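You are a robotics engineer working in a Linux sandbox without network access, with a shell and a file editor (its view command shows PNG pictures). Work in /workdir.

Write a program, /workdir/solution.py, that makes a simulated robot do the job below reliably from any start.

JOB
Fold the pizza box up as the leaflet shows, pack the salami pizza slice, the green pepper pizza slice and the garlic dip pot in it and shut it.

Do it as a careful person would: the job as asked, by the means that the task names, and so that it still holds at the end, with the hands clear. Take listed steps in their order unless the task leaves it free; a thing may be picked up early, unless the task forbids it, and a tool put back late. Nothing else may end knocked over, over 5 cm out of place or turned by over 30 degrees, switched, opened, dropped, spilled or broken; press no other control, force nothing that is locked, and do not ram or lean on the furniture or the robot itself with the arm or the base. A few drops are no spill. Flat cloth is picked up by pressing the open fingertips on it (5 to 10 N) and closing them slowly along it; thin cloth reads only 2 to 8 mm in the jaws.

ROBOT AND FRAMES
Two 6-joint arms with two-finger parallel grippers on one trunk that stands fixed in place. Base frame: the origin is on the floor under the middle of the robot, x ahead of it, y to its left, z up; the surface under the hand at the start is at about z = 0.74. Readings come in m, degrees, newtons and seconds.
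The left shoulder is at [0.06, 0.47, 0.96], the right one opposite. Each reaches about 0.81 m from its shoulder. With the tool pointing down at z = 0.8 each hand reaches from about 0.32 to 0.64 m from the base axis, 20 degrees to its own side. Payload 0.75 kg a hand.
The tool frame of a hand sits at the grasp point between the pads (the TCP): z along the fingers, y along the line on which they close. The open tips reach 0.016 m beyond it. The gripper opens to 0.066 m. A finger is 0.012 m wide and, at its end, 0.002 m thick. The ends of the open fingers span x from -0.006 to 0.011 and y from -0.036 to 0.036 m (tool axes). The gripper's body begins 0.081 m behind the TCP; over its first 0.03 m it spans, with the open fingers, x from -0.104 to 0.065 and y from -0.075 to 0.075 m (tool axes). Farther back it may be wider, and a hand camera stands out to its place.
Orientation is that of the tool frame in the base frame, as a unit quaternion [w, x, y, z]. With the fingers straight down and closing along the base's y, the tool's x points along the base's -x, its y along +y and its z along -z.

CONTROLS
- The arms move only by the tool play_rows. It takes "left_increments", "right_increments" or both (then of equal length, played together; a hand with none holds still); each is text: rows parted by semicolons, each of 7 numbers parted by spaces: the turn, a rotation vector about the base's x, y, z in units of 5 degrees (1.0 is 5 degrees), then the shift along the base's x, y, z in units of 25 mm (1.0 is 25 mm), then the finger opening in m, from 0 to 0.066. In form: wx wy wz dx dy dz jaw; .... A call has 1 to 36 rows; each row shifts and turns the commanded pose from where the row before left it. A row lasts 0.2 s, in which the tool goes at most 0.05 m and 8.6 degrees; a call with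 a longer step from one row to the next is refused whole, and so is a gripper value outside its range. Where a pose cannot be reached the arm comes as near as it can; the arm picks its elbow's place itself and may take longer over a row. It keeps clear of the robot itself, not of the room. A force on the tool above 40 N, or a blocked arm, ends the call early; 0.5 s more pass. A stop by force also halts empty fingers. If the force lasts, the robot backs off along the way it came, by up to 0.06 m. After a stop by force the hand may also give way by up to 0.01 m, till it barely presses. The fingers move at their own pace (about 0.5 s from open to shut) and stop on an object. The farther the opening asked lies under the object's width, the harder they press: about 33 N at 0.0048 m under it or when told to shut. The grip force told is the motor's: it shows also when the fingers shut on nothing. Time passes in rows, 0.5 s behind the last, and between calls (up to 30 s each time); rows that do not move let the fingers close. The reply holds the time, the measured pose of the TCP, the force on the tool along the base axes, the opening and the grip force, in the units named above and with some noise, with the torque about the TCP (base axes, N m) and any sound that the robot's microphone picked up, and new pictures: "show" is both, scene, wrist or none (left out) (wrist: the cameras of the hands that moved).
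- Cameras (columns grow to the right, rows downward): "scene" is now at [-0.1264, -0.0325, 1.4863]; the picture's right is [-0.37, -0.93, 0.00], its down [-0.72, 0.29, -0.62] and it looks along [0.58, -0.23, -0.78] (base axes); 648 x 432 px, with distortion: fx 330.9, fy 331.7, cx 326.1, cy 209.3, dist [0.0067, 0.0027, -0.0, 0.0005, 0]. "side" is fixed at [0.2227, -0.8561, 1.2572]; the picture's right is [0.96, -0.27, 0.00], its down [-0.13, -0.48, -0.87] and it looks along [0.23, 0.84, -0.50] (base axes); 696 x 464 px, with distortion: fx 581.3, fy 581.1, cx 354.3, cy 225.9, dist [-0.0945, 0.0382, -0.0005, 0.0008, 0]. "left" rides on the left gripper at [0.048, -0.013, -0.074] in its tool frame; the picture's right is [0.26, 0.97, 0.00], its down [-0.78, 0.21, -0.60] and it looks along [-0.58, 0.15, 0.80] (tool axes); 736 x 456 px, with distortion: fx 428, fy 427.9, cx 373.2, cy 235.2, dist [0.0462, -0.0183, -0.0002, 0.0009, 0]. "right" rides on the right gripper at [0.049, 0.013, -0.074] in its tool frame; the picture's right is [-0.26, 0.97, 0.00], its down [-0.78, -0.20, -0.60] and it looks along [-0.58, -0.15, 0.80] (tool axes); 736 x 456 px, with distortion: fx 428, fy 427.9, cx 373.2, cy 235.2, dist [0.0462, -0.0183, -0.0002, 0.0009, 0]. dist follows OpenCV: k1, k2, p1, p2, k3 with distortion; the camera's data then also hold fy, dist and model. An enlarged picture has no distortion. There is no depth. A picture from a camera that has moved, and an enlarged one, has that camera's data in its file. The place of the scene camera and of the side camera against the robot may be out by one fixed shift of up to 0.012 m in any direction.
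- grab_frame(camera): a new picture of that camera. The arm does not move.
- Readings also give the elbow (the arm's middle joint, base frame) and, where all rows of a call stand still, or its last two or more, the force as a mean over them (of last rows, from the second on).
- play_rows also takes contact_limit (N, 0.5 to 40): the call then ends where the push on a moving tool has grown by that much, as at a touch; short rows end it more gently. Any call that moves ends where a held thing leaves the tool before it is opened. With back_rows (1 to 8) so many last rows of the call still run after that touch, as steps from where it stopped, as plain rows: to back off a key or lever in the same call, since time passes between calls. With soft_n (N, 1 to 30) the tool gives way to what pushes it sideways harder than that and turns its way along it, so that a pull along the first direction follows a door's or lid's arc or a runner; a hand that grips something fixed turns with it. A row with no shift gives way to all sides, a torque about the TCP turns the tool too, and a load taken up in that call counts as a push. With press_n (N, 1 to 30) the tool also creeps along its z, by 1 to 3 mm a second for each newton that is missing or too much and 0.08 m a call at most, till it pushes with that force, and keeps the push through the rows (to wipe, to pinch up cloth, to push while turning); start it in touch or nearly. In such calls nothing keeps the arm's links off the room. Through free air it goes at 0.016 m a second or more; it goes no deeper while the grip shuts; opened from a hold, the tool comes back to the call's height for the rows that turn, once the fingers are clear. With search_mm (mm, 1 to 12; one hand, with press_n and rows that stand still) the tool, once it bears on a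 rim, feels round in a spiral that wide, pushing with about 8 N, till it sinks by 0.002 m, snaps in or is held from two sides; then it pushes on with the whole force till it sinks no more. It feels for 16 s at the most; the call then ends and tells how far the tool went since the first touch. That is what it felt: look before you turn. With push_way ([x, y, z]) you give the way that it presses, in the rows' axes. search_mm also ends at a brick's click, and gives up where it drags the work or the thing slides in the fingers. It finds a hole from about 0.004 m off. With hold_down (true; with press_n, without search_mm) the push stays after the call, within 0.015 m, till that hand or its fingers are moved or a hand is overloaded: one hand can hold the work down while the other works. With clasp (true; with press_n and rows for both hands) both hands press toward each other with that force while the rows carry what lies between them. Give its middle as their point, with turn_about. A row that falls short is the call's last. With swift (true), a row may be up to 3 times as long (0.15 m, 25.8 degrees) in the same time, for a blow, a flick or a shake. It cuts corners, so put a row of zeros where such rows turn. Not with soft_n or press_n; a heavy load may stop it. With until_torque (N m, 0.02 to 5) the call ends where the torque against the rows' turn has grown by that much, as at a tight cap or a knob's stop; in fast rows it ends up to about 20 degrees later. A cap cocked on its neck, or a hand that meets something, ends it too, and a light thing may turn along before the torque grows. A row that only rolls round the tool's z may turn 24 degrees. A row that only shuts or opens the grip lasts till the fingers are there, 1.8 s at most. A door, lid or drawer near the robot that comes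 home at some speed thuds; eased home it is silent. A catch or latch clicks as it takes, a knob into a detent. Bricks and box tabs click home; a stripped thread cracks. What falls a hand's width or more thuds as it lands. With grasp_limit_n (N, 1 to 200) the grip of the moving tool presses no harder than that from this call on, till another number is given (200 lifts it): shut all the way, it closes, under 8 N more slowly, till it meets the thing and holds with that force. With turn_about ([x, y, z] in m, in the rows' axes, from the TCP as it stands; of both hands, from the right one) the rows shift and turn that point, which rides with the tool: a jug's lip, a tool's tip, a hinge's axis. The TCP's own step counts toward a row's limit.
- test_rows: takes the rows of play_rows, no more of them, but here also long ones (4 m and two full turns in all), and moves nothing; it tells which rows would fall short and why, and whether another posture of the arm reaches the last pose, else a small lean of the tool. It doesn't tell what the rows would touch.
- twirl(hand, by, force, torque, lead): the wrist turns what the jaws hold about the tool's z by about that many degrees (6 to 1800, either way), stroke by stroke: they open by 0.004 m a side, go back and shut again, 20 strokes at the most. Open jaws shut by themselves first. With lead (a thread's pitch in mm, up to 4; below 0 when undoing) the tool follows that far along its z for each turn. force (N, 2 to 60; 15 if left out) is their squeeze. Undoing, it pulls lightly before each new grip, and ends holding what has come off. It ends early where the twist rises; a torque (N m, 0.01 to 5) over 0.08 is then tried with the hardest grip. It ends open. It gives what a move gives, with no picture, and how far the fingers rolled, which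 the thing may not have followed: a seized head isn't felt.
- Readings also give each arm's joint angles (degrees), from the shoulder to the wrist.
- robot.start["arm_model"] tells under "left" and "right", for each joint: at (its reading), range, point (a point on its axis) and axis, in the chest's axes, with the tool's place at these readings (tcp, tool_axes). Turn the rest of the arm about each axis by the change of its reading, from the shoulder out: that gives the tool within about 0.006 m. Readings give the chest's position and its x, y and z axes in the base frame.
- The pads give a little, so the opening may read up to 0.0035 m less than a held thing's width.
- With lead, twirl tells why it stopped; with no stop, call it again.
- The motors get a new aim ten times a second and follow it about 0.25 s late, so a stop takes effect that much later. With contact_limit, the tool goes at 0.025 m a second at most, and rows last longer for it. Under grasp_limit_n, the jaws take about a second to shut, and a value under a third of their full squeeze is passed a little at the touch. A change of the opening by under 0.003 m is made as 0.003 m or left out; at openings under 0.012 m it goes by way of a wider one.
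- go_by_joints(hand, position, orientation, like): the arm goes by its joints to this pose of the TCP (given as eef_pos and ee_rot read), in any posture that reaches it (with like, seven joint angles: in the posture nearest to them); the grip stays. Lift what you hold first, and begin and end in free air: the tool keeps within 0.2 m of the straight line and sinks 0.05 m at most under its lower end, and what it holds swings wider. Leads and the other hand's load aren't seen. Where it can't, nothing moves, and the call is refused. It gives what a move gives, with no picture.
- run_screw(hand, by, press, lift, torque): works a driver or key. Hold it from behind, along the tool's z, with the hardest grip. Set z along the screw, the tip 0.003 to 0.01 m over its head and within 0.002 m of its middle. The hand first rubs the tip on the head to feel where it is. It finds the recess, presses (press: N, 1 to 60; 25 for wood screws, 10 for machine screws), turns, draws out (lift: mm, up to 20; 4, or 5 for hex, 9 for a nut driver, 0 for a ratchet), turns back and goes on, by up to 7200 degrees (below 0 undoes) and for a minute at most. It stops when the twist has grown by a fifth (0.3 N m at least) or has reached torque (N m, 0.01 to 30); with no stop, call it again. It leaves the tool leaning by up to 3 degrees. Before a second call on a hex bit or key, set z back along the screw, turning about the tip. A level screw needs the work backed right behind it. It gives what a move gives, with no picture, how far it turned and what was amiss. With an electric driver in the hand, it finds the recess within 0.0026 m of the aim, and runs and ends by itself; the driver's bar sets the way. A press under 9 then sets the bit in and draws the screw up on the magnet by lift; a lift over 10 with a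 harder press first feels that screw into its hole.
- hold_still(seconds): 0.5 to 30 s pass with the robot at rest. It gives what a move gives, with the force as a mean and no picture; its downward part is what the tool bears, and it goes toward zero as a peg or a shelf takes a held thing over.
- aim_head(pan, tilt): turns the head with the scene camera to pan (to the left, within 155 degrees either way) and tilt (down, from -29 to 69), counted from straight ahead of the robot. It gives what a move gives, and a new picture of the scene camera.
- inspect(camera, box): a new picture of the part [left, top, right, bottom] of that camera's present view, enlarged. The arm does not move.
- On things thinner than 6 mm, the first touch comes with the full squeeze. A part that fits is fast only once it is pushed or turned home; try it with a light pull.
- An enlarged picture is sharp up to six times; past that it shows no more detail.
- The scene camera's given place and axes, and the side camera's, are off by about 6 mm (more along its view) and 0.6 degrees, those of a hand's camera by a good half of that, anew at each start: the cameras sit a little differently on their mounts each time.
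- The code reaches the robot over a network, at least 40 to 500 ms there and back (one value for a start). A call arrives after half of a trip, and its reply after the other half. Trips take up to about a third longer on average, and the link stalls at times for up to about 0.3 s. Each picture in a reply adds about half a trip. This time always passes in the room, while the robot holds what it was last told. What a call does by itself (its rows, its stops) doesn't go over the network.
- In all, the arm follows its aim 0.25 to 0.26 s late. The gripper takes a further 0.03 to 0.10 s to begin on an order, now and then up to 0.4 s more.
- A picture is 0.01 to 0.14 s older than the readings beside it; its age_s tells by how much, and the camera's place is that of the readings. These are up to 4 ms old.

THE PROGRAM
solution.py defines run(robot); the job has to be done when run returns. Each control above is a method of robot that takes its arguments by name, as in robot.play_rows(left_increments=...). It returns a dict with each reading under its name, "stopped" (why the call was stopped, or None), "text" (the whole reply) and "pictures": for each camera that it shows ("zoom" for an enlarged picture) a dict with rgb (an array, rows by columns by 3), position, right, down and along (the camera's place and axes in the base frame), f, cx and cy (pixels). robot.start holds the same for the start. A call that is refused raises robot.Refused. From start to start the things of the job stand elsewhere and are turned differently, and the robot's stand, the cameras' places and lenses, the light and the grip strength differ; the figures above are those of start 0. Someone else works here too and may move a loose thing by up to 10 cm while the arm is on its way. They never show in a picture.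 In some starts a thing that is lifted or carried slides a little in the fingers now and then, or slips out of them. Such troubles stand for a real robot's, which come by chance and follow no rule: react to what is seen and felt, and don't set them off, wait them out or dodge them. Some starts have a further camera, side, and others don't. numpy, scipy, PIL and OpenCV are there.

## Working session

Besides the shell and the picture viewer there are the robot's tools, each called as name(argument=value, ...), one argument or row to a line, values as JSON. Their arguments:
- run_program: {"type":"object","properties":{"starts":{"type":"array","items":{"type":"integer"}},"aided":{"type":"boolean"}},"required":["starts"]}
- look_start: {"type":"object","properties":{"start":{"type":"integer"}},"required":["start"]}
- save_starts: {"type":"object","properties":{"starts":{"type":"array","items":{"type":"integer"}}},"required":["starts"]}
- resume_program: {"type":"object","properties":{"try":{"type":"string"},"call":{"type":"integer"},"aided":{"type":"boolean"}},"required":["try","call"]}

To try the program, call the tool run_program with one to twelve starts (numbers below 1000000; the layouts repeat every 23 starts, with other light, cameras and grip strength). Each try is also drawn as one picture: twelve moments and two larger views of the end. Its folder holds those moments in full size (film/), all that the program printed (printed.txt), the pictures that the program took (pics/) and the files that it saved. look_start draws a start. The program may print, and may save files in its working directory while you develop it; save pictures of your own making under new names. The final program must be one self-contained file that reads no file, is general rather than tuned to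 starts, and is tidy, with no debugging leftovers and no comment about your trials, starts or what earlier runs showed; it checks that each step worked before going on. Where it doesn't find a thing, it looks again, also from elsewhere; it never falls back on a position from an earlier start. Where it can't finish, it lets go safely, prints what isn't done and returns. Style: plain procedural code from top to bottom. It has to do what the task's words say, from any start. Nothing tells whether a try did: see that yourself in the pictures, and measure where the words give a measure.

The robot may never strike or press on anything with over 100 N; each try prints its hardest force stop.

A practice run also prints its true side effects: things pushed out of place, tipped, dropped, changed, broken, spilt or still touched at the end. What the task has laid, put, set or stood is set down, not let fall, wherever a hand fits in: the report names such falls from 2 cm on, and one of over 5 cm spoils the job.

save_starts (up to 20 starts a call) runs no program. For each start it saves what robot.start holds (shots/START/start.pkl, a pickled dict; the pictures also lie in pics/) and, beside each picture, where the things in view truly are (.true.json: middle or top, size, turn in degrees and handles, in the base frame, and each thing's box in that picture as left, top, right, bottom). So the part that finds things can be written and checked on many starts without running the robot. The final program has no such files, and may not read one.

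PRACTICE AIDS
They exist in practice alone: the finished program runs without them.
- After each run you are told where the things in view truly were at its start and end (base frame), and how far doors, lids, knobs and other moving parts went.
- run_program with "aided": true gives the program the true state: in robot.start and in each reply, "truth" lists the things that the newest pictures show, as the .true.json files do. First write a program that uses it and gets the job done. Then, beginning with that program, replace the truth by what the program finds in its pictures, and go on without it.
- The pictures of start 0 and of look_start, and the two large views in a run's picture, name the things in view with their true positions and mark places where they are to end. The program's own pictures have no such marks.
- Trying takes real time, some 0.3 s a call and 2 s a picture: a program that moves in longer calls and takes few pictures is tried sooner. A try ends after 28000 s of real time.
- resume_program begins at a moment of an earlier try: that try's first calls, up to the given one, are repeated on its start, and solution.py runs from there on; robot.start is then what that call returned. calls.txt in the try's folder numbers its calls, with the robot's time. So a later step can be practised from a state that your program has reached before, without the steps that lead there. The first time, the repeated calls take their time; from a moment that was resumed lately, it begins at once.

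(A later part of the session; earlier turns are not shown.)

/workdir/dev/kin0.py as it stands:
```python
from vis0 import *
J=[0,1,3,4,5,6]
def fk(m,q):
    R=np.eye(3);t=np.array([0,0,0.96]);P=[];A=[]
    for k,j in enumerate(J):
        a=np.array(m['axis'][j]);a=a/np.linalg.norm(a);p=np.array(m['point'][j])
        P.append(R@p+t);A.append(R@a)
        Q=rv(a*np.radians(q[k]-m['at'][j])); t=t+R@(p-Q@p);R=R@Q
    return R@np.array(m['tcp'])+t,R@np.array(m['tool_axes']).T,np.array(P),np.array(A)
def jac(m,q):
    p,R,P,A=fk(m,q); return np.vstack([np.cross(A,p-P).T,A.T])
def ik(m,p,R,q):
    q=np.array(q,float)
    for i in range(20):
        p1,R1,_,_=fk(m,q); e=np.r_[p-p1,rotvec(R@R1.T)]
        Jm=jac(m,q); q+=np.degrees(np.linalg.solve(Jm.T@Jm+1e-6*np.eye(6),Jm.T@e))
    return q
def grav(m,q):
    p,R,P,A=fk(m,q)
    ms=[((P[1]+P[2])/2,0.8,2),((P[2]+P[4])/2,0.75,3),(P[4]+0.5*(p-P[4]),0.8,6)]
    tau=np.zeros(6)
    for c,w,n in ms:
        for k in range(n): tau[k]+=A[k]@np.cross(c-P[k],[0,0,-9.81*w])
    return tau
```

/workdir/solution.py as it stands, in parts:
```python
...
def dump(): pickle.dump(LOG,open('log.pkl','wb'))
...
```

View /workdir/m.png

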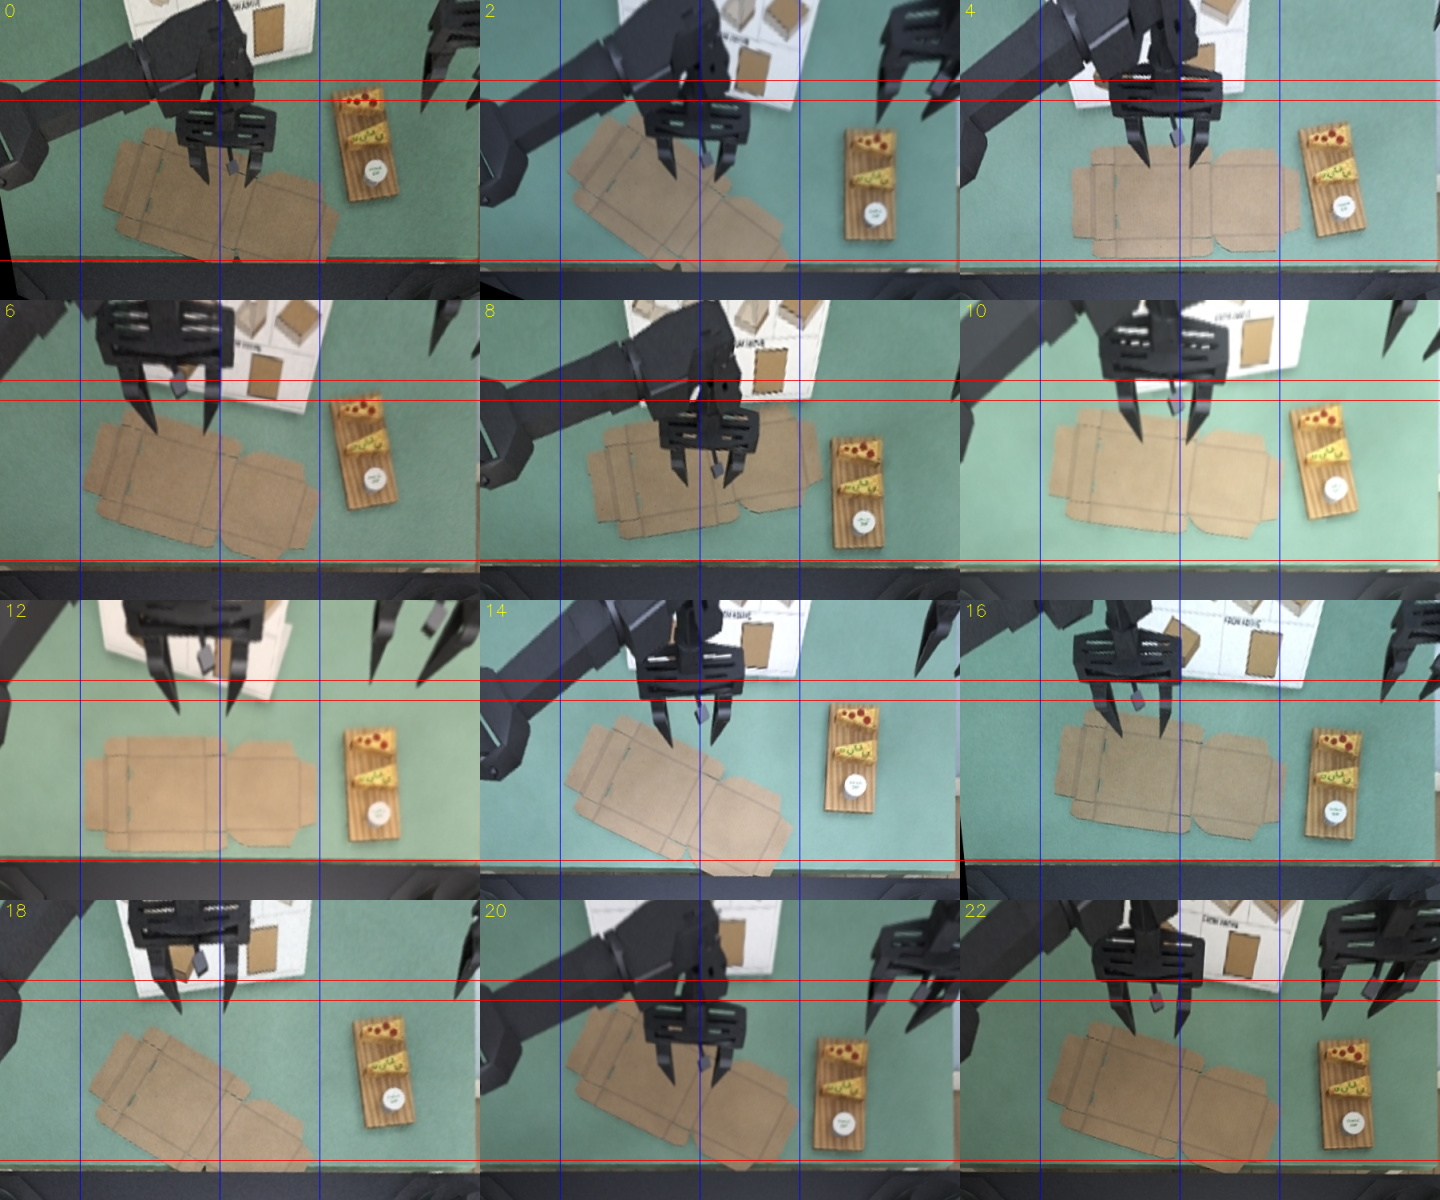

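```bash
cd /workdir; cat dev/e3.py; cat runs/006_start15/log.txt | cut -c1-170; head -5 runs/008_start15/calls.txt | cut -c1-200; grep -c . runs/008_start15/calls.txt; cat dev/cal3.py
```

```text
def main(robot):
    boxframe()
    r=call('aim_head',pan=5,tilt=55); G['cams']={'scene':r['pictures']['scene'],'side':SIDE}
    RH=Rx(35)@Rz(90)@DOWN; th=(7,0,16)
    def RLf(a): return Ry(-a)@Rz(-90)@DOWN
    tip=(1,-33,16)
    both([at((-60,150,200),Rz(-45)@DOWN,jaw=66),at((-150,60,60),RLf(35),tip)],[at((0,-200,200),Rz(45)@DOWN,jaw=66),at((0,-70,40),RH,th)])
    go('right',at((0,-70,10),RH,th));status('r',"right",th);settle('right');status('r',"right",th)
    for f in(0,10,20,28):
        go('right',at((0,-70,3),RH,th,F=(0,0,-f)));status('press %d'%f,'right',th)
    ps=['right side']
    for al,fx in[(35,5),(35,9),(10,6),(50,6)]:
        call('grab_frame',camera='scene');boxframe();RL=RLf(al);note('---',al,fx)
        go('left',at((-150,50,30),RL,tip),at((-150,50,8),RL,tip));status('l','left',tip);settle('left');status('l','left',tip)
        def st(x,z,F,show='wrist'):
            go('left',at((x,50,z),RL,tip,F=F),step=0.003,show=show);status('scoop %d %d'%(x,z),'left',tip,ps)
        st(-145,1.5,(0,0,-2),'none');st(-140.6,1.5,(fx*.6,0,-1),'none');st(-140.6,1.5,(fx,0,0))
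        for a in(4,10,20):
            c,s=np.cos(np.radians(a)),np.sin(np.radians(a))
            st(-91.5-49*c,1.5+49*s,(fx*c+1.5*s,0,-fx*s+1.5*c))
        if G['T']['right side']['now']>8: break
    for a in(40,60,80,100):
        c,s=np.cos(np.radians(a)),np.sin(np.radians(a))
        st(-91.5-40*c,1.5+40*s,(2*s,0,2*c))
    st(-150,50,(0,0,0))
3 r r tip [ -1.2 -70.1   6.5] err [1.2 0.1 3.5] [ 0.1 -0.1 -0.2] F [-8.8 -8.8  4.3] gap 66.0 box [0. 0. 1.] 178.0 0 []
5 r r tip [ -2.5 -72.5   6.1] err [2.4 2.3 3.8] [ 0.5 -0.3  0. ] F [ 9.3 12.5 -7.3] gap 66.0 box [0. 0. 1.] 178.0 0 []
6 press 0 r tip [ -1.3 -70.8   5.4] err [ 1.3  0.9 -2.4] [-0.3  0.1 -0.2] F [-8.2 -8.1  4.9] gap 66.0 box [0. 0. 1.] 178.0 0 []
7 press 10 r tip [ -1.  -71.8   4.7] err [ 1.2  1.4 -1.7] [ 1.1  1.2 -1.3] F [-5.2 -2.5 13.7] gap 66.0 box [ 0. -1.  1.] 178.0 0 []
8 press 20 r tip [ -1.2 -71.6   5.1] err [ 1.9  1.1 -2.2] [ 1.7  2.5 -2.3] F [-1.3  2.2 22.7] gap 65.4 box [ 0. -1.  1.] 178.0 0 []
9 press 28 r tip [ -1.6 -71.5   5.8] err [ 2.6  0.8 -2.9] [ 2.6  3.8 -3.3] F [ 4.9 12.5 28.3] gap 65.1 box [ 0.1 -2.   1. ] 178.0 0 []
--- 35 5
11 l l tip [-150.2   47.4   11.4] err [ 0.1  2.6 -3.3] [ 0.  -0.2  0.1] F [-2.1  5.8  4.6] gap 66.0 box [-1. -0.  1.] 178.0 0 []
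12 l l tip [-150.6   49.3    8.7] err [ 0.6  0.7 -0.7] [0.2 0.  0.3] F [ 0.3 -2.3  3.5] gap 66.0 box [-1. -0.  1.] 178.0 0 []
13 scoop -145 1 l tip [-148.8   49.4    2.5] err [ 3.7  0.6 -1. ] [ 0.1 -0.   0.2] F [-8.4  9.8 10.3] gap 65.7 box [-1. -1.  1.] 179.0 0 [0.0]
14 scoop -140 1 l tip [-138.6   51.     2.5] err [-1.6 -0.3 -1.1] [-0.6  0.6  1.2] F [-8.8  5.4  6.7] gap 66.0 box [ 1.1 -3.   1. ] 177.0 0 [0.1]
15 scoop -140 1 l tip [-135.2   51.     3.3] err [-4.8 -0.1 -2.1] [-0.9  1.   1.6] F [-9.8  4.3  4. ] gap 66.0 box [ 3.2 -5.9  1. ] 176.0 0 [0.1]
16 scoop -140 4 l tip [-123.9   55.4   12. ] err [-15.2  -5.   -7.7] [-0.5  2.2  0.3] F [-1.5  1.5 -4.9] gap 66.0 box [ 4.2 -5.9  1. ] 176.0 0 [0.0]
17 scoop -139 10 l tip [-123.1   54.4   17. ] err [-15.4  -3.9  -7.7] [-0.5  2.3  0.5] F [-0.8  0.1 -7. ] gap 66.0 box [ 4.2 -5.9  1. ] 176.0 0 [0.0]
18 scoop -137 18 l tip [-121.4   55.2   24.5] err [-14.8  -4.8  -6.9] [-0.5  2.4  0.3] F [-1.4  1.4 -6.1] gap 66.0 box [ 4.2 -5.9  1. ] 176.0 0 [0.0]
--- 35 9
20 l l tip [-150.6   49.9    8.1] err [ 0.6  0.1 -0.1] [-0.1 -0.   0.2] F [-0.2  1.9  4. ] gap 66.0 box [0. 0. 1.] 176.0 0 []
20 l l tip [-150.6   49.9    8.1] err [ 0.6  0.1 -0.1] [-0.1 -0.   0.2] F [-0.2  1.9  4. ] gap 66.0 box [0. 0. 1.] 176.0 0 []
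21 scoop -145 1 l tip [-148.9   50.2    2.4] err [ 3.8  0.  -0.8] [-0.1 -0.2  0.3] F [-9.4  8.8 15.1] gap 65.7 box [0. 0. 1.] 176.0 0 [0.0]
22 scoop -140 1 l tip [-137.2   52.2    2.5] err [-2.8 -1.4 -1.2] [-0.6  0.9  1.3] F [-11.1   4.9   5.6] gap 66.0 box [ 2.2 -2.9  1. ] 175.0 0 [0.1]
23 scoop -140 1 l tip [-127.2   57.8    4. ] err [-12.3  -6.5  -3. ] [-1.5  1.8  1.5] F [-13.8   5.1   3.6] gap 66.0 box [ 7.5 -7.5  1. ] 172.0 0 [0.1]
24 scoop -140 4 l tip [-112.1   63.3   14.3] err [-26.4 -12.5 -10.3] [-1.6  3.3 -0.2] F [-0.2  0.4 -5.5] gap 66.0 box [ 8.6 -8.4  1. ] 171.0 0 [0.8]
25 scoop -139 10 l tip [-110.9   62.5   19.8] err [-26.8 -11.6 -10.9] [-1.4  3.6  0.1] F [ 0.  -0.4 -5.8] gap 66.0 box [ 8.6 -8.4  1. ] 171.0 0 [0.8]
26 scoop -137 18 l tip [-111.    63.1   27. ] err [-24.8 -12.4  -9.6] [-1.3  3.1 -0.2] F [-1.5 -0.1 -6.4] gap 66.0 box [ 8.6 -8.4  1. ] 171.0 0 [0.8]
--- 10 6
28 l l tip [-154.4   57.3    4.3] err [ 4.3 -7.   4. ] [-1.5 -0.4 -0.5] F [-3.7  2.4  2.5] gap 66.0 box [0. 0. 1.] 171.0 0 []
30 l l tip [-150.6   50.     6.2] err [0.5 0.  2. ] [ 0.  -0.4 -0. ] F [ 1.2 -1.5  3. ] gap 66.0 box [0. 0. 1.] 171.0 0 []
31 scoop -145 1 l tip [-148.1   50.7    1.4] err [ 2.9 -0.4  0.4] [-0.1 -0.6  0.5] F [-11.2   5.8  11.7] gap 66.0 box [0. 0. 1.] 171.0 0 [0.8]
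32 scoop -140 1 l tip [-140.1   51.6    1.2] err [-0.3 -0.7  0.2] [-0.5  0.3  1.4] F [-14.6   4.9  10.8] gap 66.0 box [0. 0. 1.] 171.0 0 [0.8]
33 scoop -140 1 l tip [-138.5   51.7    1.2] err [-1.9 -0.6  0. ] [-0.6  0.6  1.7] F [-18.7   4.4   8.5] gap 66.0 box [1.  0.2 1. ] 171.0 0 [0.9]
34 scoop -140 4 l tip [-134.3   53.4    2.3] err [-5.7 -2.3  2.1] [-0.4  1.   1.8] F [-8.7 -1.2 -8.7] gap 66.0 box [ 4.3 -1.3  1. ] 170.0 0 [3.2]
35 scoop -139 10 l tip [-132.7   54.1    6.2] err [-6.6 -2.9  3.3] [-0.6  1.   1.7] F [ -8.7  -1.3 -10.1] gap 66.0 box [ 4.4 -2.3  1. ] 169.0 0 [7.6]
36 scoop -137 18 l tip [-131.    55.4   12.8] err [-6.1 -4.2  5. ] [-0.6  0.9  1.8] F [ -7.6  -3.  -11.5] gap 66.0 box [ 5.4 -2.2  1. ] 169.0 0 [14.9]
37 scoop -122 27 l tip [-127.8   55.9   20.5] err [ 5.3 -5.1  7.2] [-1.1 -1.   0.8] F [-14.1   7.5  -0.7] gap 66.0 box [ 6.4 -2.   1. ] 169.0 0 [23.7]
38 scoop -111 36 l tip [-105.7   55.5   32.1] err [-5.7 -5.6  4. ] [-0.3  0.1 -0.3] F [-3.3  1.6 -3.7] gap 66.0 box [ 7.7 -3.8  1. ] 168.0 0 [8.5]
39 scoop -98 40 l tip [-91.9  55.7  39. ] err [-6.3 -5.4  1.5] [-0.5  0.8  0.3] F [-7.   5.1  1.4] gap 66.0 box [ 7.7 -3.8  1. ] 168.0 0 [8.5]
40 scoop -84 40 l tip [-77.6  55.6  38.4] err [-6.6 -5.2  2.1] [-0.5  0.8  0.3] F [-9.4  4.7  2. ] gap 66.0 box [ 7.7 -3.8  1. ] 168.0 0 [8.5]
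41 scoop -150 50 l tip [-148.3   51.5   49.7] err [-1.8 -1.7  0.4] [ 0.2 -0.1 -0.3] F [ 8.2 -5.4 -2.9] gap 66.0 box [ 7.7 -3.8  1. ] 168.0 0 [8.5]
1 1.4 s aim_head
2 5.9 s play_rows
3 6.3 s grab_frame
4 8.0 s play_rows
5 9.4 s play_rows
35
from kin0 import *
import sys
run=sys.argv[1]
L=pickle.load(open(run+'/log.pkl','rb')); am=L[0]['arm_model']
idx=[i for i,d in enumerate(L) if d.get('name')=='grab_frame']
fs=[f for f in sorted(glob.glob(run+'/pics/*_left.png')+glob.glob(run+'/pics/*_right.png')) if '/000_' not in f]
T={t['name']:t for d in L for t in d['truth']}
c0=np.array(T['pizza box']['centre']); dd=c0-T['pizza box lid flap']['centre']; a=np.arctan2(dd[1],dd[0])-np.pi/2
Rb=rv([0,0,a])
for h in('left','right'):
    V=[];m=am[h]
    for i,f in zip(idx,fs):
        if L[i]['kw']['camera']!=h: continue
        c=L[i]['pictures'][h]; e=L[i-1]; im=cv2.imread(f); uv=edges(im[:,:,::-1])[::2]
        tp,tR=np.array(e[h+'_eef_pos']),qmat(e[h+'_ee_rot']); q=np.array(e[h+'_joint angles'])[J]
        Jm=jac(m,q); lag=np.linalg.solve(Jm,np.r_[L[i]['cmd'][h][0]-tp,rotvec(L[i]['cmd'][h][1]@tR.T)])
        V.append(dict(d=rays(c,uv),p=np.array(c['position']),R=camR(c),tp=tp,tR=tR,J=Jm,g=grav(m,q),q=q,im=im,c=c,uv=uv,lag=lag,n=L[i]['n']))
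    def cam(v,x,k):
        dq=x[:6]+x[12:18]*(v['g']-[0,7,3,0,0,0])
        D=v['J']@dq+x[18+6*k:24+6*k]; Q=rv(D[3:])
        return v['tp']+D[:3]+Q@(v['p']-v['tp']+v['tR']@x[6:9]),Q@rv(v['tR']@x[9:12])@v['R']
    def one(v,x,k,s):
        P,t=onplane(v['d'],*cam(v,x,k)); q=((P-c0)@Rb)[:,:2]; dist,j=TREE.query(q); dn=((q-MP[j])*MN[j]).sum(1)
        r=np.where(dist<0.001,dn,dist*np.sign(dn))/t*428
        return np.sign(r)*np.sqrt(np.log1p((r/s)**2))
    x=np.zeros(18+6*len(V))
    for use_g in(0,1):
        def fun(y,s):
            x[:18]=y
            return np.r_[np.concatenate([one(v,x,k,s)*.5 for k,v in enumerate(V)]),y[:6]/.05,y[6:9]/.002,y[9:12]/.005,y[12:18]/(.05 if use_g else 1e-5)]
        y=x[:18].copy()
        for s in(20,10,5,2.5): o=least_squares(fun,y,args=(s,),x_scale=[.01]*6+[.001]*3+[.01]*3+[.001]*6,max_nfev=25);y=o.x
        x[:18]=y
        print(h,o.cost,np.degrees(y[:6]),y[6:9]*1000,np.degrees(y[9:12]),np.degrees(y[12:]))
    for k,v in enumerate(V):
        def fun(y,s):
            x[18+6*k:24+6*k]=y; return np.r_[one(v,x,k,s),y[:3]/.001,y[3:]/.004]
        y=np.zeros(6); i0=np.mean(abs(fun(y,1.5))<1)
        for s in(5,2.5,1.5): o=least_squares(fun,y,args=(s,),x_scale=[.001]*3+[.01]*3,max_nfev=25);y=o.x
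        print(v['n'],'inl %.2f %.2f'%(i0,np.mean(abs(o.fun)<1)),y[:3]*1000,np.degrees(y[3:]),'dq',np.degrees(np.linalg.solve(v['J'],y)),'lag',np.degrees(v['lag']))
        im=v['im']
        for u in v['uv']: cv2.circle(im,tuple(u.astype(int)),1,(0,0,255),-1)
        P=np.c_[MP,np.full(len(MP),.002)]@Rb.T+c0; p,R=cam(v,x,k); P=P[((P-p)@R)[:,2]>np.linalg.norm(P-p,axis=1)*.65]
        for u in proj(v['c'],P[::4],p,R): cv2.circle(im,tuple(u.astype(int)),1,(255,0,0),-1)
        cv2.imwrite(f'/tmp/o_{h}{k}.png',im)
```

```bash
cd /workdir/dev; cat > core.py <<'E'
import cv2
import numpy as np
from scipy.optimize import least_squares
from scipy.spatial.transform import Rotation

# Lengths are in mm, angles in degrees, forces in N. Places are given in the
# table frame: the base frame, raised to the table's top.
TABLE = 740.0
HANDS = ("left", "right")
X, Y, Z = np.eye(3)
WORLD = np.eye(4)

JOINTS = [0, 1, 3, 4, 5, 6]
STIFFNESS = np.array([80, 250, 225, 38, 110, 20]) * 1000.0
FRICTION_LAG = np.array([0.18, 0.68, 0.45, 0.08, 0.1, 0.27])
OPEN = 66.0

S = {}      # what is known of the room
ARM = {}    # what is known of each arm


class Trouble(Exception):
    pass


# ---------------------------------------------------------------- geometry

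def turn(axis, angle=1.0):
    return cv2.Rodrigues(np.radians(np.array(axis, float) * angle))[0]


def turn_of(R):
    return np.degrees(Rotation.from_matrix(R).as_rotvec())


def unit(v):
    return np.array(v, float) / np.linalg.norm(v)


def sin(a):
    return np.sin(np.radians(a))


def cos(a):
    return np.cos(np.radians(a))


def frame(origin, R=np.eye(3)):
    T = np.eye(4)
    T[:3, :3], T[:3, 3] = R, origin
    return T


def apply(T, points):
    return np.array(points, float) @ T[:3, :3].T + T[:3, 3]


def unapply(T, points):
    return (np.array(points, float) - T[:3, 3]) @ T[:3, :3]


def tool(along, closing):
    z = unit(along)
    y = unit(closing - z * np.dot(closing, z))
    return np.array([np.cross(y, z), y, z]).T


# -------------------------------------------------------------------- arms

def kinematics(hand, q):
    """Place, axes and Jacobian (per radian) of the TCP at six joint angles."""
    model = ARM[hand]["model"]
    R, t, points, axes = np.eye(3), S["chest"], [], []
    for angle, j in zip(q, JOINTS):
        axis, point = unit(model["axis"][j]), np.array(model["point"][j]) * 1000
        points.append(R @ point + t)
        axes.append(R @ axis)
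        Q = turn(axis, angle - model["at"][j])
        R, t = R @ Q, t + R @ (point - Q @ point)
    p = R @ model["tcp"] * 1000 + t
    jacobian = np.vstack([np.cross(axes, p - np.array(points)).T, np.transpose(axes)])
    return p, R @ np.transpose(model["tool_axes"]), jacobian


def solve_joints(hand, p, R, q):
    weight = np.array([0.001] * 3 + [1] * 3)
    q = np.array(q, float)
    for _ in range(40):
        p1, R1, jacobian = kinematics(hand, q)
        miss = np.r_[p - p1, np.radians(turn_of(R @ R1.T))] * weight
        if np.abs(miss).max() < 5e-5:
            break
        J = jacobian * weight[:, None]
        step = np.degrees(np.linalg.solve(J.T @ J + 1e-4 * np.eye(6), J.T @ miss))
        q += step * min(1, 20 / np.abs(step).max())
        q[2] = max(q[2], 2)
    return q


def read_pose(hand):
    w, *v = S["reply"][hand + "_ee_rot"]
    p = np.array(S["reply"][hand + "_eef_pos"]) * 1000 - Z * TABLE
    return p, Rotation.from_quat([*v, w]).as_matrix()


def read_joints(hand):
    q = np.array(S["reply"][hand + "_joint angles"])[JOINTS]
    return solve_joints(hand, *read_pose(hand), q)


def pose(hand):
    return kinematics(hand, read_joints(hand) + ARM[hand]["offset"])[:2]


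def gap(hand):
    return S["reply"][hand + "_finger_gap"] * 1000


def where(hand, tip, T=WORLD):
    p, R = pose(hand)
    return unapply(T, p + R @ tip)


def fingertip(side, jaw=OPEN):
    return np.array([1, side * jaw / 2, 16.0])


MID_TIP = fingertip(0)


def way(T, point, R, jaw, tip=MID_TIP, force=(0, 0, 0)):
    """A waypoint: the tool's point `tip` is at `point` of frame T and pushes with `force`."""
    Q = T[:3, :3]
    return dict(point=apply(T, point), R=Q @ R, jaw=jaw, tip=np.array(tip, float),
                force=Q @ np.array(force, float))


def tcp_of(w):
    return w["point"] - w["R"] @ w["tip"]


def take_stock(hand):
    """Makes the pose that the hand has reached its aim."""
    arm = ARM[hand]
    arm["sent"] = read_pose(hand)
    arm["q"] = read_joints(hand) + arm["offset"]
    arm["bias"] = np.zeros(6)
    arm["aim"] = way(WORLD, *pose(hand), arm["aim"]["jaw"], np.zeros(3))


def between(a, b, share):
    mix = {k: a[k] + (b[k] - a[k]) * share for k in ("point", "jaw", "tip", "force")}
    return dict(mix, R=turn(turn_of(b["R"] @ a["R"].T), share) @ a["R"])


def row_for(hand, w):
    """The row that brings the hand to w, allowing for the joints' friction, sag and give."""
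    arm = ARM[hand]
    q = solve_joints(hand, tcp_of(w), w["R"], arm["q"])
    arm["drift"] = np.clip(arm["drift"] + (q - arm["q"]) / 0.1, -1, 1)
    arm["q"], arm["aim"] = q, w
    _, R, jacobian = kinematics(hand, q)
    sag = np.array([0, -0.55, -0.95, jacobian[3:, 3] @ np.cross(R[:, 2], Z), 0, 0])
    load = jacobian.T @ np.r_[w["force"], np.cross(R @ w["tip"], w["force"])]
    q = q - arm["offset"] + arm["bias"] + FRICTION_LAG * arm["drift"] + sag + np.degrees(load / STIFFNESS)
    p, R, _ = kinematics(hand, q)
    p0, R0 = arm["sent"]
    spin, shift = turn_of(R @ R0.T), p - p0
    spin *= 8.5 / max(8.5, np.linalg.norm(spin))
    shift *= 49 / max(49, np.linalg.norm(shift))
    arm["sent"] = (p0 + shift, turn(spin) @ R0)
    return " ".join("%.4f" % v for v in [*spin / 5, *shift / 25, np.clip(w["jaw"], 0, OPEN) / 1000])


def control(name, **arguments):
    reply = getattr(S["robot"], name)(**arguments)
    if "left_eef_pos" in reply:
        S["reply"] = reply
    return reply


def move(ways, step=30, rest=1, **options):
    """Takes one hand or both through their waypoints, leg by leg together. False if it was stopped."""
    paths = {hand: [ARM[hand]["aim"]] for hand in ways}
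    for leg in range(max(map(len, ways.values()))):
        ends, count = {}, 1
        for hand in ways:
            a, b = paths[hand][-1], ways[hand][min(leg, len(ways[hand]) - 1)]
            a = dict(a, point=tcp_of(a) + a["R"] @ b["tip"], tip=b["tip"]) \
                if np.linalg.norm(a["tip"] - b["tip"]) > abs(a["jaw"] - b["jaw"]) / 2 + 0.1 else a
            ends[hand] = a, b
            count = max(count, np.linalg.norm(b["point"] - a["point"]) / step,
                        np.linalg.norm(turn_of(b["R"] @ a["R"].T)) / min(7, step),
                        np.linalg.norm(b["force"] - a["force"]) / 4)
        count = int(np.ceil(count))
        for hand in ways:
            paths[hand] += [between(*ends[hand], (k + 1) / count) for k in range(count)]
    paths = {hand: path[1:] + path[-1:] * rest for hand, path in paths.items()}
    for first in range(0, max(map(len, paths.values())), 36):
        rows = {hand + "_increments": ";".join(row_for(hand, w) for w in path[first:first + 36])
                for hand, path in paths.items()}
        if control("play_rows", **rows, **options)["stopped"]:
            for hand in paths:
                take_stock(hand)
            return False
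    return True


def go(hand, *ways, **options):
    return move({hand: list(ways)}, **options)


def miss(hand):
    aim = ARM[hand]["aim"]
    return aim["point"] - where(hand, aim["tip"])


def settle(*hands, within=1.2):
    """Removes what is left of the error in free air."""
    for _ in range(3):
        hands = [hand for hand in hands if np.linalg.norm(miss(hand)) > within]
        if not hands:
            return
        for hand in hands:
            arm = ARM[hand]
            q = read_joints(hand) + arm["offset"]
            arm["bias"] = 0.7 * arm["bias"] + np.clip(arm["q"] - q, -2, 2) * 0.7
            arm["q"] = q
        move({hand: [ARM[hand]["aim"]] for hand in hands}, rest=2)


def wake(robot):
    S.update(robot=robot, reply=robot.start)
    S["chest"] = np.array(robot.start["chest position"]) * 1000 - Z * TABLE
    for hand, side in zip(HANDS, (1, -1)):
        ARM[hand] = dict(model=robot.start["arm_model"][hand], side=side, offset=np.zeros(6),
                         drift=np.zeros(6), aim=dict(jaw=OPEN))
        take_stock(hand)
        ARM[hand]["sent"] = (read_pose(hand)[0] + [2.5, -1.5 * side, 7.5], tool(-Z, Y))


# --------------------------------------------------------------- the blank
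# The box's frame has its origin on the table under the middle of the floor;
# x points to the far side wall, y to the front wall. A panel is given by its
# parent, a point on its crease, the way it reaches from there and its outline.

CARD = 3.0


def mirrored(outline):
    return [(-x, y) for x, y in outline[::-1]]


def whole(half):
    return half + mirrored(half)


PANELS = {
    "floor": (None, (0, 0), 0, whole([(91.5, -96.6), (91.5, 96.6)])),
    "front wall": ("floor", (0, 96.6), 90, whole([(92.5, 96.6), (92.5, 145.5)])),
    "wall top": ("front wall", (0, 145.5), 90, whole([(89, 145.5), (89, 152.2)])),
    "inner wall": ("wall top", (0, 152.2), 90, whole([(88.7, 152.2), (86, 200.2), (68, 200.2), (66, 203.1),
                                                      (34, 203.1), (32, 200.2)])),
    "back wall": ("floor", (0, -96.6), -90, whole([(91.3, -145.6), (91.3, -96.6)])),
    "lid": ("back wall", (0, -145.6), -90, whole([(87, -328.8), (87, -145.6)])),
    "flap": ("lid", (0, -328.8), -90, whole([(70.5, -368.3), (81.5, -328.8)])),
}
for name, parent, (x, y), heading, outline in [
        ("side", "floor", (91.5, 0), 0, [(91.5, -93.6), (140.6, -93.6), (140.6, 93.6), (91.5, 93.6)]),
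        ("front ear", "%s side", (117, 93.2), 90, [(95, 93.6), (138.8, 93.6), (138.8, 133), (128.5, 153.5), (95, 153.5)]),
        ("back ear", "%s side", (117, -93.2), -90, [(94.5, -149.3), (128.5, -149.3), (138.5, -130), (138.5, -93.6), (94.5, -93.6)]),
        ("wing", "lid", (87, -251), 0, [(87, -321), (128, -305.5), (128, -197), (118.5, -176), (109, -163), (101, -156.5),
                                        (95, -153.5), (87, -152)])]:
    PANELS["far " + name] = (parent.replace("%s", "far"), (x, y), heading, outline)
    PANELS["near " + name] = (parent.replace("%s", "near"), (-x, y), 180 - heading, mirrored(outline))


def crease_on_blank(name):
    _, point, heading, _ = PANELS[name]
    return frame([*point, CARD / 2], turn(Z, heading))


def panel_frame(name, box, folds):
    """Takes points of the flat blank to where they are with the box and its folds as given."""
    if name == "floor":
        return box
    C = crease_on_blank(name)
    return panel_frame(PANELS[name][0], box, folds) @ C @ frame([0, 0, 0], turn(Y, -folds[name])) @ np.linalg.inv(C)


def crease(name):
    """A crease's frame: y along it, x the way its panel reaches when open, z the way it folds."""
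    return panel_frame(PANELS[name][0], S["box"], S["folds"]) @ crease_on_blank(name)

E
cat > hooks.py <<'E'

# ------------------------------------------------------------ development hooks
import pickle, base64, zlib
np.set_printoptions(precision=1,suppress=True,linewidth=200)
D=dict(n=0,T={},log=[],tag='')
TN={'far side':'left side','near side':'right side','far front ear':'left front ear','near front ear':'right front ear','far back ear':'left back ear','near back ear':'right back ear','far wing':'left lid wing','near wing':'right lid wing','flap':'lid flap'}
def note(*a):
    with open('log.txt','a') as f: print(D['n'],*a,file=f)
def control(name,**kw):
    r=getattr(S['robot'],name)(**kw); D['n']+=1
    if 'left_eef_pos' in r: S['reply']=r
    if 'truth' in r: D['T'].update({t['name'].replace('pizza box ',''):t for t in r['truth']})
    d={k:v for k,v in r.items() if k not in('pictures','arm_model')}
    d['pictures']={c:{k:v for k,v in p.items() if k!='rgb'} for c,p in r.get('pictures',{}).items()}
    for c,p in r.get('pictures',{}).items(): cv2.imwrite('p%03d_%s.jpg'%(D['n'],c),p['rgb'][:,:,::-1],[1,96])
    d.update(n=D['n'],name=name,kw=kw,state=state() if r.get('pictures') else None,aim={h:ARM[h]['aim'] for h in HANDS},sent={h:ARM[h]['sent'] for h in HANDS},T=dict(D['T']))
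    D['log'].append(d)
    if r.get('stopped'): note('STOP',r['stopped'][:150])
    for l in r['text'].split('\n'):
        if any(w in l for w in('sound','heard','short','click','thud','reach','itself')): note('>>',l[:200])
    return r
def state():
    s={k:v for k,v in S.items() if k!='robot' and not k.startswith('_')}
    s['reply']={k:v for k,v in S['reply'].items() if k not in('pictures','truth','text','arm_model')}
    return pickle.dumps((s,ARM,D['n'],D['T']))
def mark(name):
    open('mark_%s.pkl'%name,'wb').write(state()); note('MARK',name)
def true_folds():
    return {p:D['T'].get(TN.get(p,p),{}).get('now',0) for p in PANELS if p!='floor'}
def true_box():
    t=D['T']['pizza box'];c=np.array(t['centre'])*1000;c[2]=0
    return frame(c,turn(Z,t['yaw']-180))
def aided_look():
    if 'dry' in D: return
    control('grab_frame',camera='scene');S['box']=true_box();S['folds']=true_folds()
def st(tag,hand,T=None,parts=()):
    if 'dry' in D: return
    T=S['box'] if T is None else T;a=ARM[hand]['aim'];Q=T[:3,:3].T;t=D['T']['pizza box'];f=true_folds();b=np.linalg.inv(S['box'])@true_box()
    note(tag,hand[0],where(hand,a['tip'],T),'rot',Q@turn_of(pose(hand)[1]@a['R'].T),'F',np.round(Q@S['reply'][hand+'_ft_force']).astype(int),'gap %.1f'%gap(hand),'box %.0f %.0f %.0f'%(b[0,3],b[1,3],turn_of(b[:3,:3])[2]),'tilt %d'%t['tilt'] if t['tilt'] else '',*[f[p] for p in parts])
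def peek(cam='scene',size=420,P=(0,0,30)):
    if 'dry' in D: return
    c=S['cams'][cam];d=(apply(S['box'],P)+Z*TABLE)/1000-c['position'];z=d@c['along'];u=c['f']*(d@c['right'])/z+c['cx'];v=c['f']*(d@c['down'])/z+c['cy'];s=c['f']*size/1000/z
    return control('inspect',camera=cam,box=[max(0,int(u-s*.75)),max(0,int(v-s/2)),min(int(2*c['cx'])-16,int(u+s*.75)),min(int(2*c['cy'])-16,int(v+s/2))])
def run(robot):
    if RESUME:
        s,a,D['n'],D['T']=pickle.loads(zlib.decompress(base64.b64decode(RESUME)));S.update(s);ARM.update(a);S['robot']=robot
    else:
        wake(robot);S['cams']={k:{a:b for a,b in p.items() if a!='rgb'} for k,p in robot.start['pictures'].items()}
        D['T'].update({t['name'].replace('pizza box ',''):t for t in robot.start.get('truth',[])})
    try: main()
    finally:
        note('END',{k:v for k,v in true_folds().items() if abs(v)>1})
        pickle.dump(D['log'],open('log.pkl','wb'))
E
cat > build.py <<'E'
import sys,base64,zlib,pickle,glob
# build.py "parts" [run mark]
src=''.join(open('/workdir/dev/'+f+'.py').read()+'\n' for f in sys.argv[1].split())
res=''
if len(sys.argv)>2:
    d=glob.glob('/workdir/runs/%s*'%sys.argv[2])[0];b=open(d+'/mark_%s.pkl'%sys.argv[3],'rb').read()
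    res=base64.b64encode(zlib.compress(b)).decode();print('resume',d.split('/')[-1],'call',pickle.loads(b)[2])
open('/workdir/solution.py','w').write(src+'RESUME=%r\nFROM=%r\n'%(res,sys.argv[3] if res else None))
E
cat > dry.py <<'E'
# dry run of solution.py's main with ideal arms: reach, joint limits, clearances
import sys,os,pickle,numpy as np
from scipy.spatial import cKDTree
os.makedirs('/tmp/dry',exist_ok=True);os.chdir('/tmp/dry')
g={};exec(open('/workdir/solution.py').read(),g);globals().update({k:v for k,v in g.items() if not k.startswith('__')})
st0=pickle.load(open('/workdir/shots/15/start.pkl','rb'))
def boxpts(x,y,z,d=8):
    a=[np.linspace(lo,hi,max(2,int((hi-lo)/d)+1)) for lo,hi in(x,y,z)];P=np.array(np.meshgrid(*a)).reshape(3,-1).T
    return P[np.any([(P[:,i]==a[i][0])|(P[:,i]==a[i][-1]) for i in range(3)],0)]
BODY=np.vstack([boxpts((-30,30),(-75,75),(-105,-81)),boxpts((-110,-30),(-25,25),(-135,-81)),boxpts((40,65),(-20,20),(-90,-64)),boxpts((-30,30),(-30,30),(-230,-105),12)])
def fingers(j):
    o=[]
    for z in np.arange(16,-81,-4):
        t=min(1,(16-z)/48);w=6+16*t;th=2+19*t
        for s in(1,-1):
            for x in np.linspace(-w,w,5)+1: o+=[(x,s*(j/2+(16-z)*0.035),z),(x,s*(j/2+th),z)]
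    return np.array(o)
def cloud(h,q,j):
    p,R,_=kinematics(h,q);m=ARM[h]['model'];w=p-R[:,2]*200
    Q=turn(unit(m['axis'][0]),q[0]-m['at'][0]);sh=np.array(m['point'][1])*1000
    e=S['chest']+sh+Q@turn(unit(m['axis'][1]),q[1]-m['at'][1])@(np.array(m['point'][3])*1000-sh)
    return BODY@R.T+p,fingers(j)@R.T+p,np.linspace(e,w,20)
def paneld(P):
    best=(999,'')
    for n,(_,_,_,o) in PANELS.items():
        L=unapply(panel_frame(n,S['box'],S['folds']),P);o=np.array(o);lo=np.r_[o.min(0),0];hi=np.r_[o.max(0),3]
        best=min(best,(np.linalg.norm(np.maximum(0,np.maximum(lo-L,L-hi)),axis=1).min(),n))
    return best
REC={}
def row_for(h,w):
    q=solve_joints(h,tcp_of(w),w['R'],ARM[h]['q']);ARM[h]['q']=q;ARM[h]['aim']=w;REC.setdefault(h,[]).append((q,w));return ''
CUR={}
def control(name,**kw):
    if name!='play_rows': return dict(stopped=None,pictures={})
    n=max(map(len,REC.values()));hh=999;out={h:dict(lim=999,reach=0,tab=999,pan=(999,''),fin=(999,''),x=0,jump=0) for h in REC}
    for k in range(n):
        for h in REC:
            q,w=REC[h][k];CUR[h]=cloud(h,q,w['jaw']);o=out[h];rg=np.array(ARM[h]['model']['range'])[JOINTS]
            o['lim']=min(o['lim'],np.min(np.r_[q-rg[:,0],rg[:,1]-q]));o['reach']=max(o['reach'],np.linalg.norm(tcp_of(w)-w['R'][:,2]*200-S['chest']-[60,470*ARM[h]['side'],0]))
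            B=CUR[h][0];o['tab']=min(o['tab'],B[:,2].min(),(B[B[:,0]<195,2]-90).min(initial=999));o['pan']=min(o['pan'],paneld(B));o['x']=max(o['x'],(B[:,0]-0.4*B[:,2]).max())
            if k: o['jump']=max(o['jump'],np.abs(q-REC[h][k-1][0]).max())
        if len(CUR)==2:
            a,b=[np.vstack(CUR[h][:2]) for h in HANDS];ta,tb=cKDTree(a),cKDTree(b)
            hh=min(hh,ta.query(b)[0].min(),ta.query(CUR['right'][2])[0].min()-30,tb.query(CUR['left'][2])[0].min()-30)
    f=sys._getframe(1)
    while f.f_code.co_name in('move','go','settle'): f=f.f_back
    s=''
    for h,o in out.items():
        bad=[('lim %d'%o['lim'])*int(o['lim']<12),('reach %d'%o['reach'])*int(o['reach']>585),('tab %d'%o['tab'])*int(o['tab']<20),('pan %d %s'%o['pan'])*int(o['pan'][0]<15),('x %d'%o['x'])*int(o['x']>595),('jump %d'%o['jump'])*int(o['jump']>20)]
        if any(bad) or VERB: s+=' | %s %s %s'%(h[0],' '.join(b for b in bad if b),np.round(ARM[h]['q']).astype(int))
        p,R,_=kinematics(h,ARM[h]['q']);x=Rotation.from_matrix(R).as_quat();r=S['reply'];q7=np.zeros(7);q7[JOINTS]=ARM[h]['q']
        r.update({h+'_eef_pos':(p+Z*TABLE)/1000,h+'_ee_rot':[x[3],*x[:3]],h+'_joint angles':q7,h+'_finger_gap':max(0,ARM[h]['aim']['jaw'])/1000})
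    if s or hh<35: print(D['tag'],f.f_code.co_name,f.f_lineno,'hh %d'%hh,s)
    REC.clear();return dict(stopped=None,pictures={})
VERB='-v' in sys.argv
g.update(row_for=row_for,control=control,note=lambda *a:None,mark=lambda n:None,FROM=None);D['dry']=1
class Rb: start=st0
wake(Rb);S['box']=frame([431,124,0],turn(Z,-2));S['folds']={p:0 for p in PANELS}
g['main']()
E
cat > t1.py <<'E'
def set_offsets():
    if 'dry' in D: return
    for h,o in(('left',[0.78,-0.08,0.5,-2.61,-1.04,3.45]),('right',[-0.99,-0.01,-0.7,1.95,2.1,-2.27])):
        ARM[h]['offset']=np.array(o);sent=ARM[h]['sent'];take_stock(h);ARM[h]['sent']=sent
look=aided_look
def pressing(hand,lean):
    """Fingertips side by side across the box, the hand leaning back to its own side."""
    s=ARM[hand]['side']
    return tool(-Z*cos(lean)-s*Y*sin(lean),s*X)
def parked(hand):
    s=ARM[hand]['side']
    return way(WORLD,[330,400*s,200],turn(Z,-20*s)@tool(-Z,Y),OPEN)
def on_card(hand,spot,height,force=(0,0,0),T=None,jaw=OPEN):
    T=S['box'] if T is None else T
    s=ARM[hand]['side'];p=apply(T,[*spot,0]);lean=0
    while lean<45 and np.hypot(p[0]-60,p[1]+s*216*sin(lean)-470*s)>575: lean+=1
    return way(T,[*spot,height],pressing(hand,max(lean,15)),jaw,(7,0,16),force)
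def slide_to(x,y,spots={'left':(0,20),'right':(0,-237)}):
    goal=frame([x,y,0])
    move({h:[on_card(h,spots[h],90),on_card(h,spots[h],12)] for h in HANDS});settle(*HANDS,within=3)
    move({h:[on_card(h,spots[h],CARD),on_card(h,spots[h],CARD,-9*Z)] for h in HANDS},step=5)
    move({h:[on_card(h,spots[h],CARD,-9*Z,goal)] for h in HANDS},step=8,rest=2)
    move({h:[on_card(h,spots[h],CARD,T=goal),on_card(h,spots[h],70,T=goal)] for h in HANDS},step=15)
    S['box']=goal
def scoop(lean,cant,side):
    """Tool axes in a crease's frame: the jaws close across the crease."""
    up=X*sin(lean)+Z*cos(lean)
    return tool(-up*cos(cant)-Y*sin(cant),side*(X*cos(lean)-Z*sin(lean)))
def raise_flap(name,hand,spot,length,along,cant,side,lean=10,push=10,need=5,press=22):
    D['tag']=name
    other=HANDS[hand=='left'];C=crease(name)@frame([0,along,0]);ps=[name]
    R=scoop(lean,cant,side);tip=fingertip(side)+X*6*np.sign(-R[2,0])*min(1,abs(cant)/5)
    Q=S['box'][:3,:3].T@C[:3,:3]
    def holder(F=np.zeros(3),down=press): return on_card(other,spot,CARD,-down*Z-Q@(F*[1,1,0])*0.7)
    def at(a,r,F): 
        out=X*cos(a)+Z*sin(a);return way(C,out*r+(Z*cos(a)-X*sin(a))*-CARD/2,R,OPEN,tip,F)
    move({hand:[way(C,[length+5,0,90],R,OPEN,tip),way(C,[length+5,0,8],R,OPEN,tip)],other:[on_card(other,spot,90),on_card(other,spot,12)]})
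    settle(*HANDS)
    move({hand:[ARM[hand]['aim'],at(0,length+5,-4*Z)],other:[on_card(other,spot,CARD),holder()]},step=4,show='scene');st('down',hand,C,ps);st('hold',other)
    F=-push*X-3*Z
    move({hand:[at(0,length,F)],other:[holder(F)]},step=2,show='both');st('edge',hand,C,ps)
    for arc in([0,5,10],[15,20,25],[30,35,40,45]):
        Fs=[-push*(X*cos(a)+Z*sin(a))+need*min(1,a/15)*(Z*cos(a)-X*sin(a)) for a in arc]
        move({hand:[at(a,length,F) for a,F in zip(arc,Fs)],other:[holder(F) for F in Fs]},step=5,show='both');st('lift %d'%arc[-1],hand,C,ps)
    move({hand:[at(45,length,0*Z),way(C,[length+10,0,40],R,OPEN,tip)],other:[holder(down=10)]},step=10,show='both');st('off',hand,C,ps);st('hold',other)
    move({hand:[way(C,[length+10,0,100],R,OPEN,tip)],other:[on_card(other,spot,CARD),on_card(other,spot,90)]},step=15)
def main():
    if not FROM:
        set_offsets()
        r=control('aim_head',pan=5,tilt=55)
        if 'dry' not in D: S['cams']['scene']={a:b for a,b in r['pictures']['scene'].items() if a!='rgb'}
        look();slide_to(410,115);look();note(S['box'][:2,3],turn_of(S['box'][:3,:3]));mark('placed')
    raise_flap('far side','left',(0,0),49.1,0,20,-1);look()
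    raise_flap('near side','left',(0,0),49.1,0,-20,1);look()
E
python3 build.py "core hooks t1" && python3 dry.py -v
```

```text
 slide_to 369 hh 81  | l  [ 37  39  91  18  43 -68] | r  [ 40  41  88  16  42 -59]
 slide_to 370 hh 81  | l  [ 37  40  91  19  42 -69] | r  [ 40  42  88  17  41 -59]
 slide_to 371 hh 81  | l  [ 39  38  95  19  39 -64] | r  [ 40  40  92  18  40 -63]
 slide_to 372 hh 81  | l  [ 39  30  94  16  47 -61] | r  [ 40  32  91  15  48 -59]
far side raise_flap 386 hh 1  | l lim -71 [  30   61   48   24   71 -246] | r lim 4 [ 53  65  45  32  44 -56]
far side raise_flap 388 hh 15  | l lim -71 [  30   62   48   24   70 -247] | r lim 3 [ 53  66  45  32  43 -56]
far side raise_flap 390 hh 11  | l lim -71 [  30   61   51   24   69 -247] | r lim 3 [ 53  66  45  32  43 -56]
far side raise_flap 393 hh 11  | l lim -71 [  30   60   51   24   69 -247] | r lim 3 [ 53  66  45  32  43 -56]
far side raise_flap 393 hh 11  | l lim -71 [  30   58   52   24   70 -246] | r lim 3 [ 53  66  45  32  43 -56]
far side raise_flap 393 hh 4  | l lim -71 [  31   54   56   24   69 -246] | r lim 3 [ 53  66  45  32  43 -56]
far side raise_flap 394 hh 4  | l lim -71 [  30   59   45   23   75 -245] | r lim 3 [ 53  66  45  32  43 -56]
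far side raise_flap 395 hh 18  | l lim -68 reach 585 [  30   55   41   22   83 -241] | r lim 3 [ 53  58  44  28  50 -50]
near side raise_flap 386 hh 0  | l lim -69 [  55   25  121   17   12 -233] | r lim 4 [ 53  65  45  32  44 -56]
near side raise_flap 388 hh 15  | l lim -60 [  55   27  121   20   11 -236] | r lim 3 [ 53  66  45  32  43 -56]
near side raise_flap 390 hh 11  | l lim -61 [  54   27  120   20   11 -237] | r lim 3 [ 53  66  45  32  43 -56]
near side raise_flap 393 hh 11  | l lim -61 [  54   26  120   18   13 -235] | r lim 3 [ 53  66  45  32  43 -56]
near side raise_flap 393 hh 11  | l lim -58 [  54   24  119   16   15 -233] | r lim 3 [ 53  66  45  32  43 -56]
near side raise_flap 393 hh 4  | l lim -57 [  52   23  118   15   18 -233] | r lim 3 [ 53  66  45  32  43 -56]
near side raise_flap 394 hh 4  | l lim -57 [  55   20  121   12   17 -227] | r lim 3 [ 53  66  45  32  43 -56]
near side raise_flap 395 hh 18  | l lim -50 [  55   11  119    7   28 -222] | r lim 3 [ 53  58  44  28  50 -50]
```

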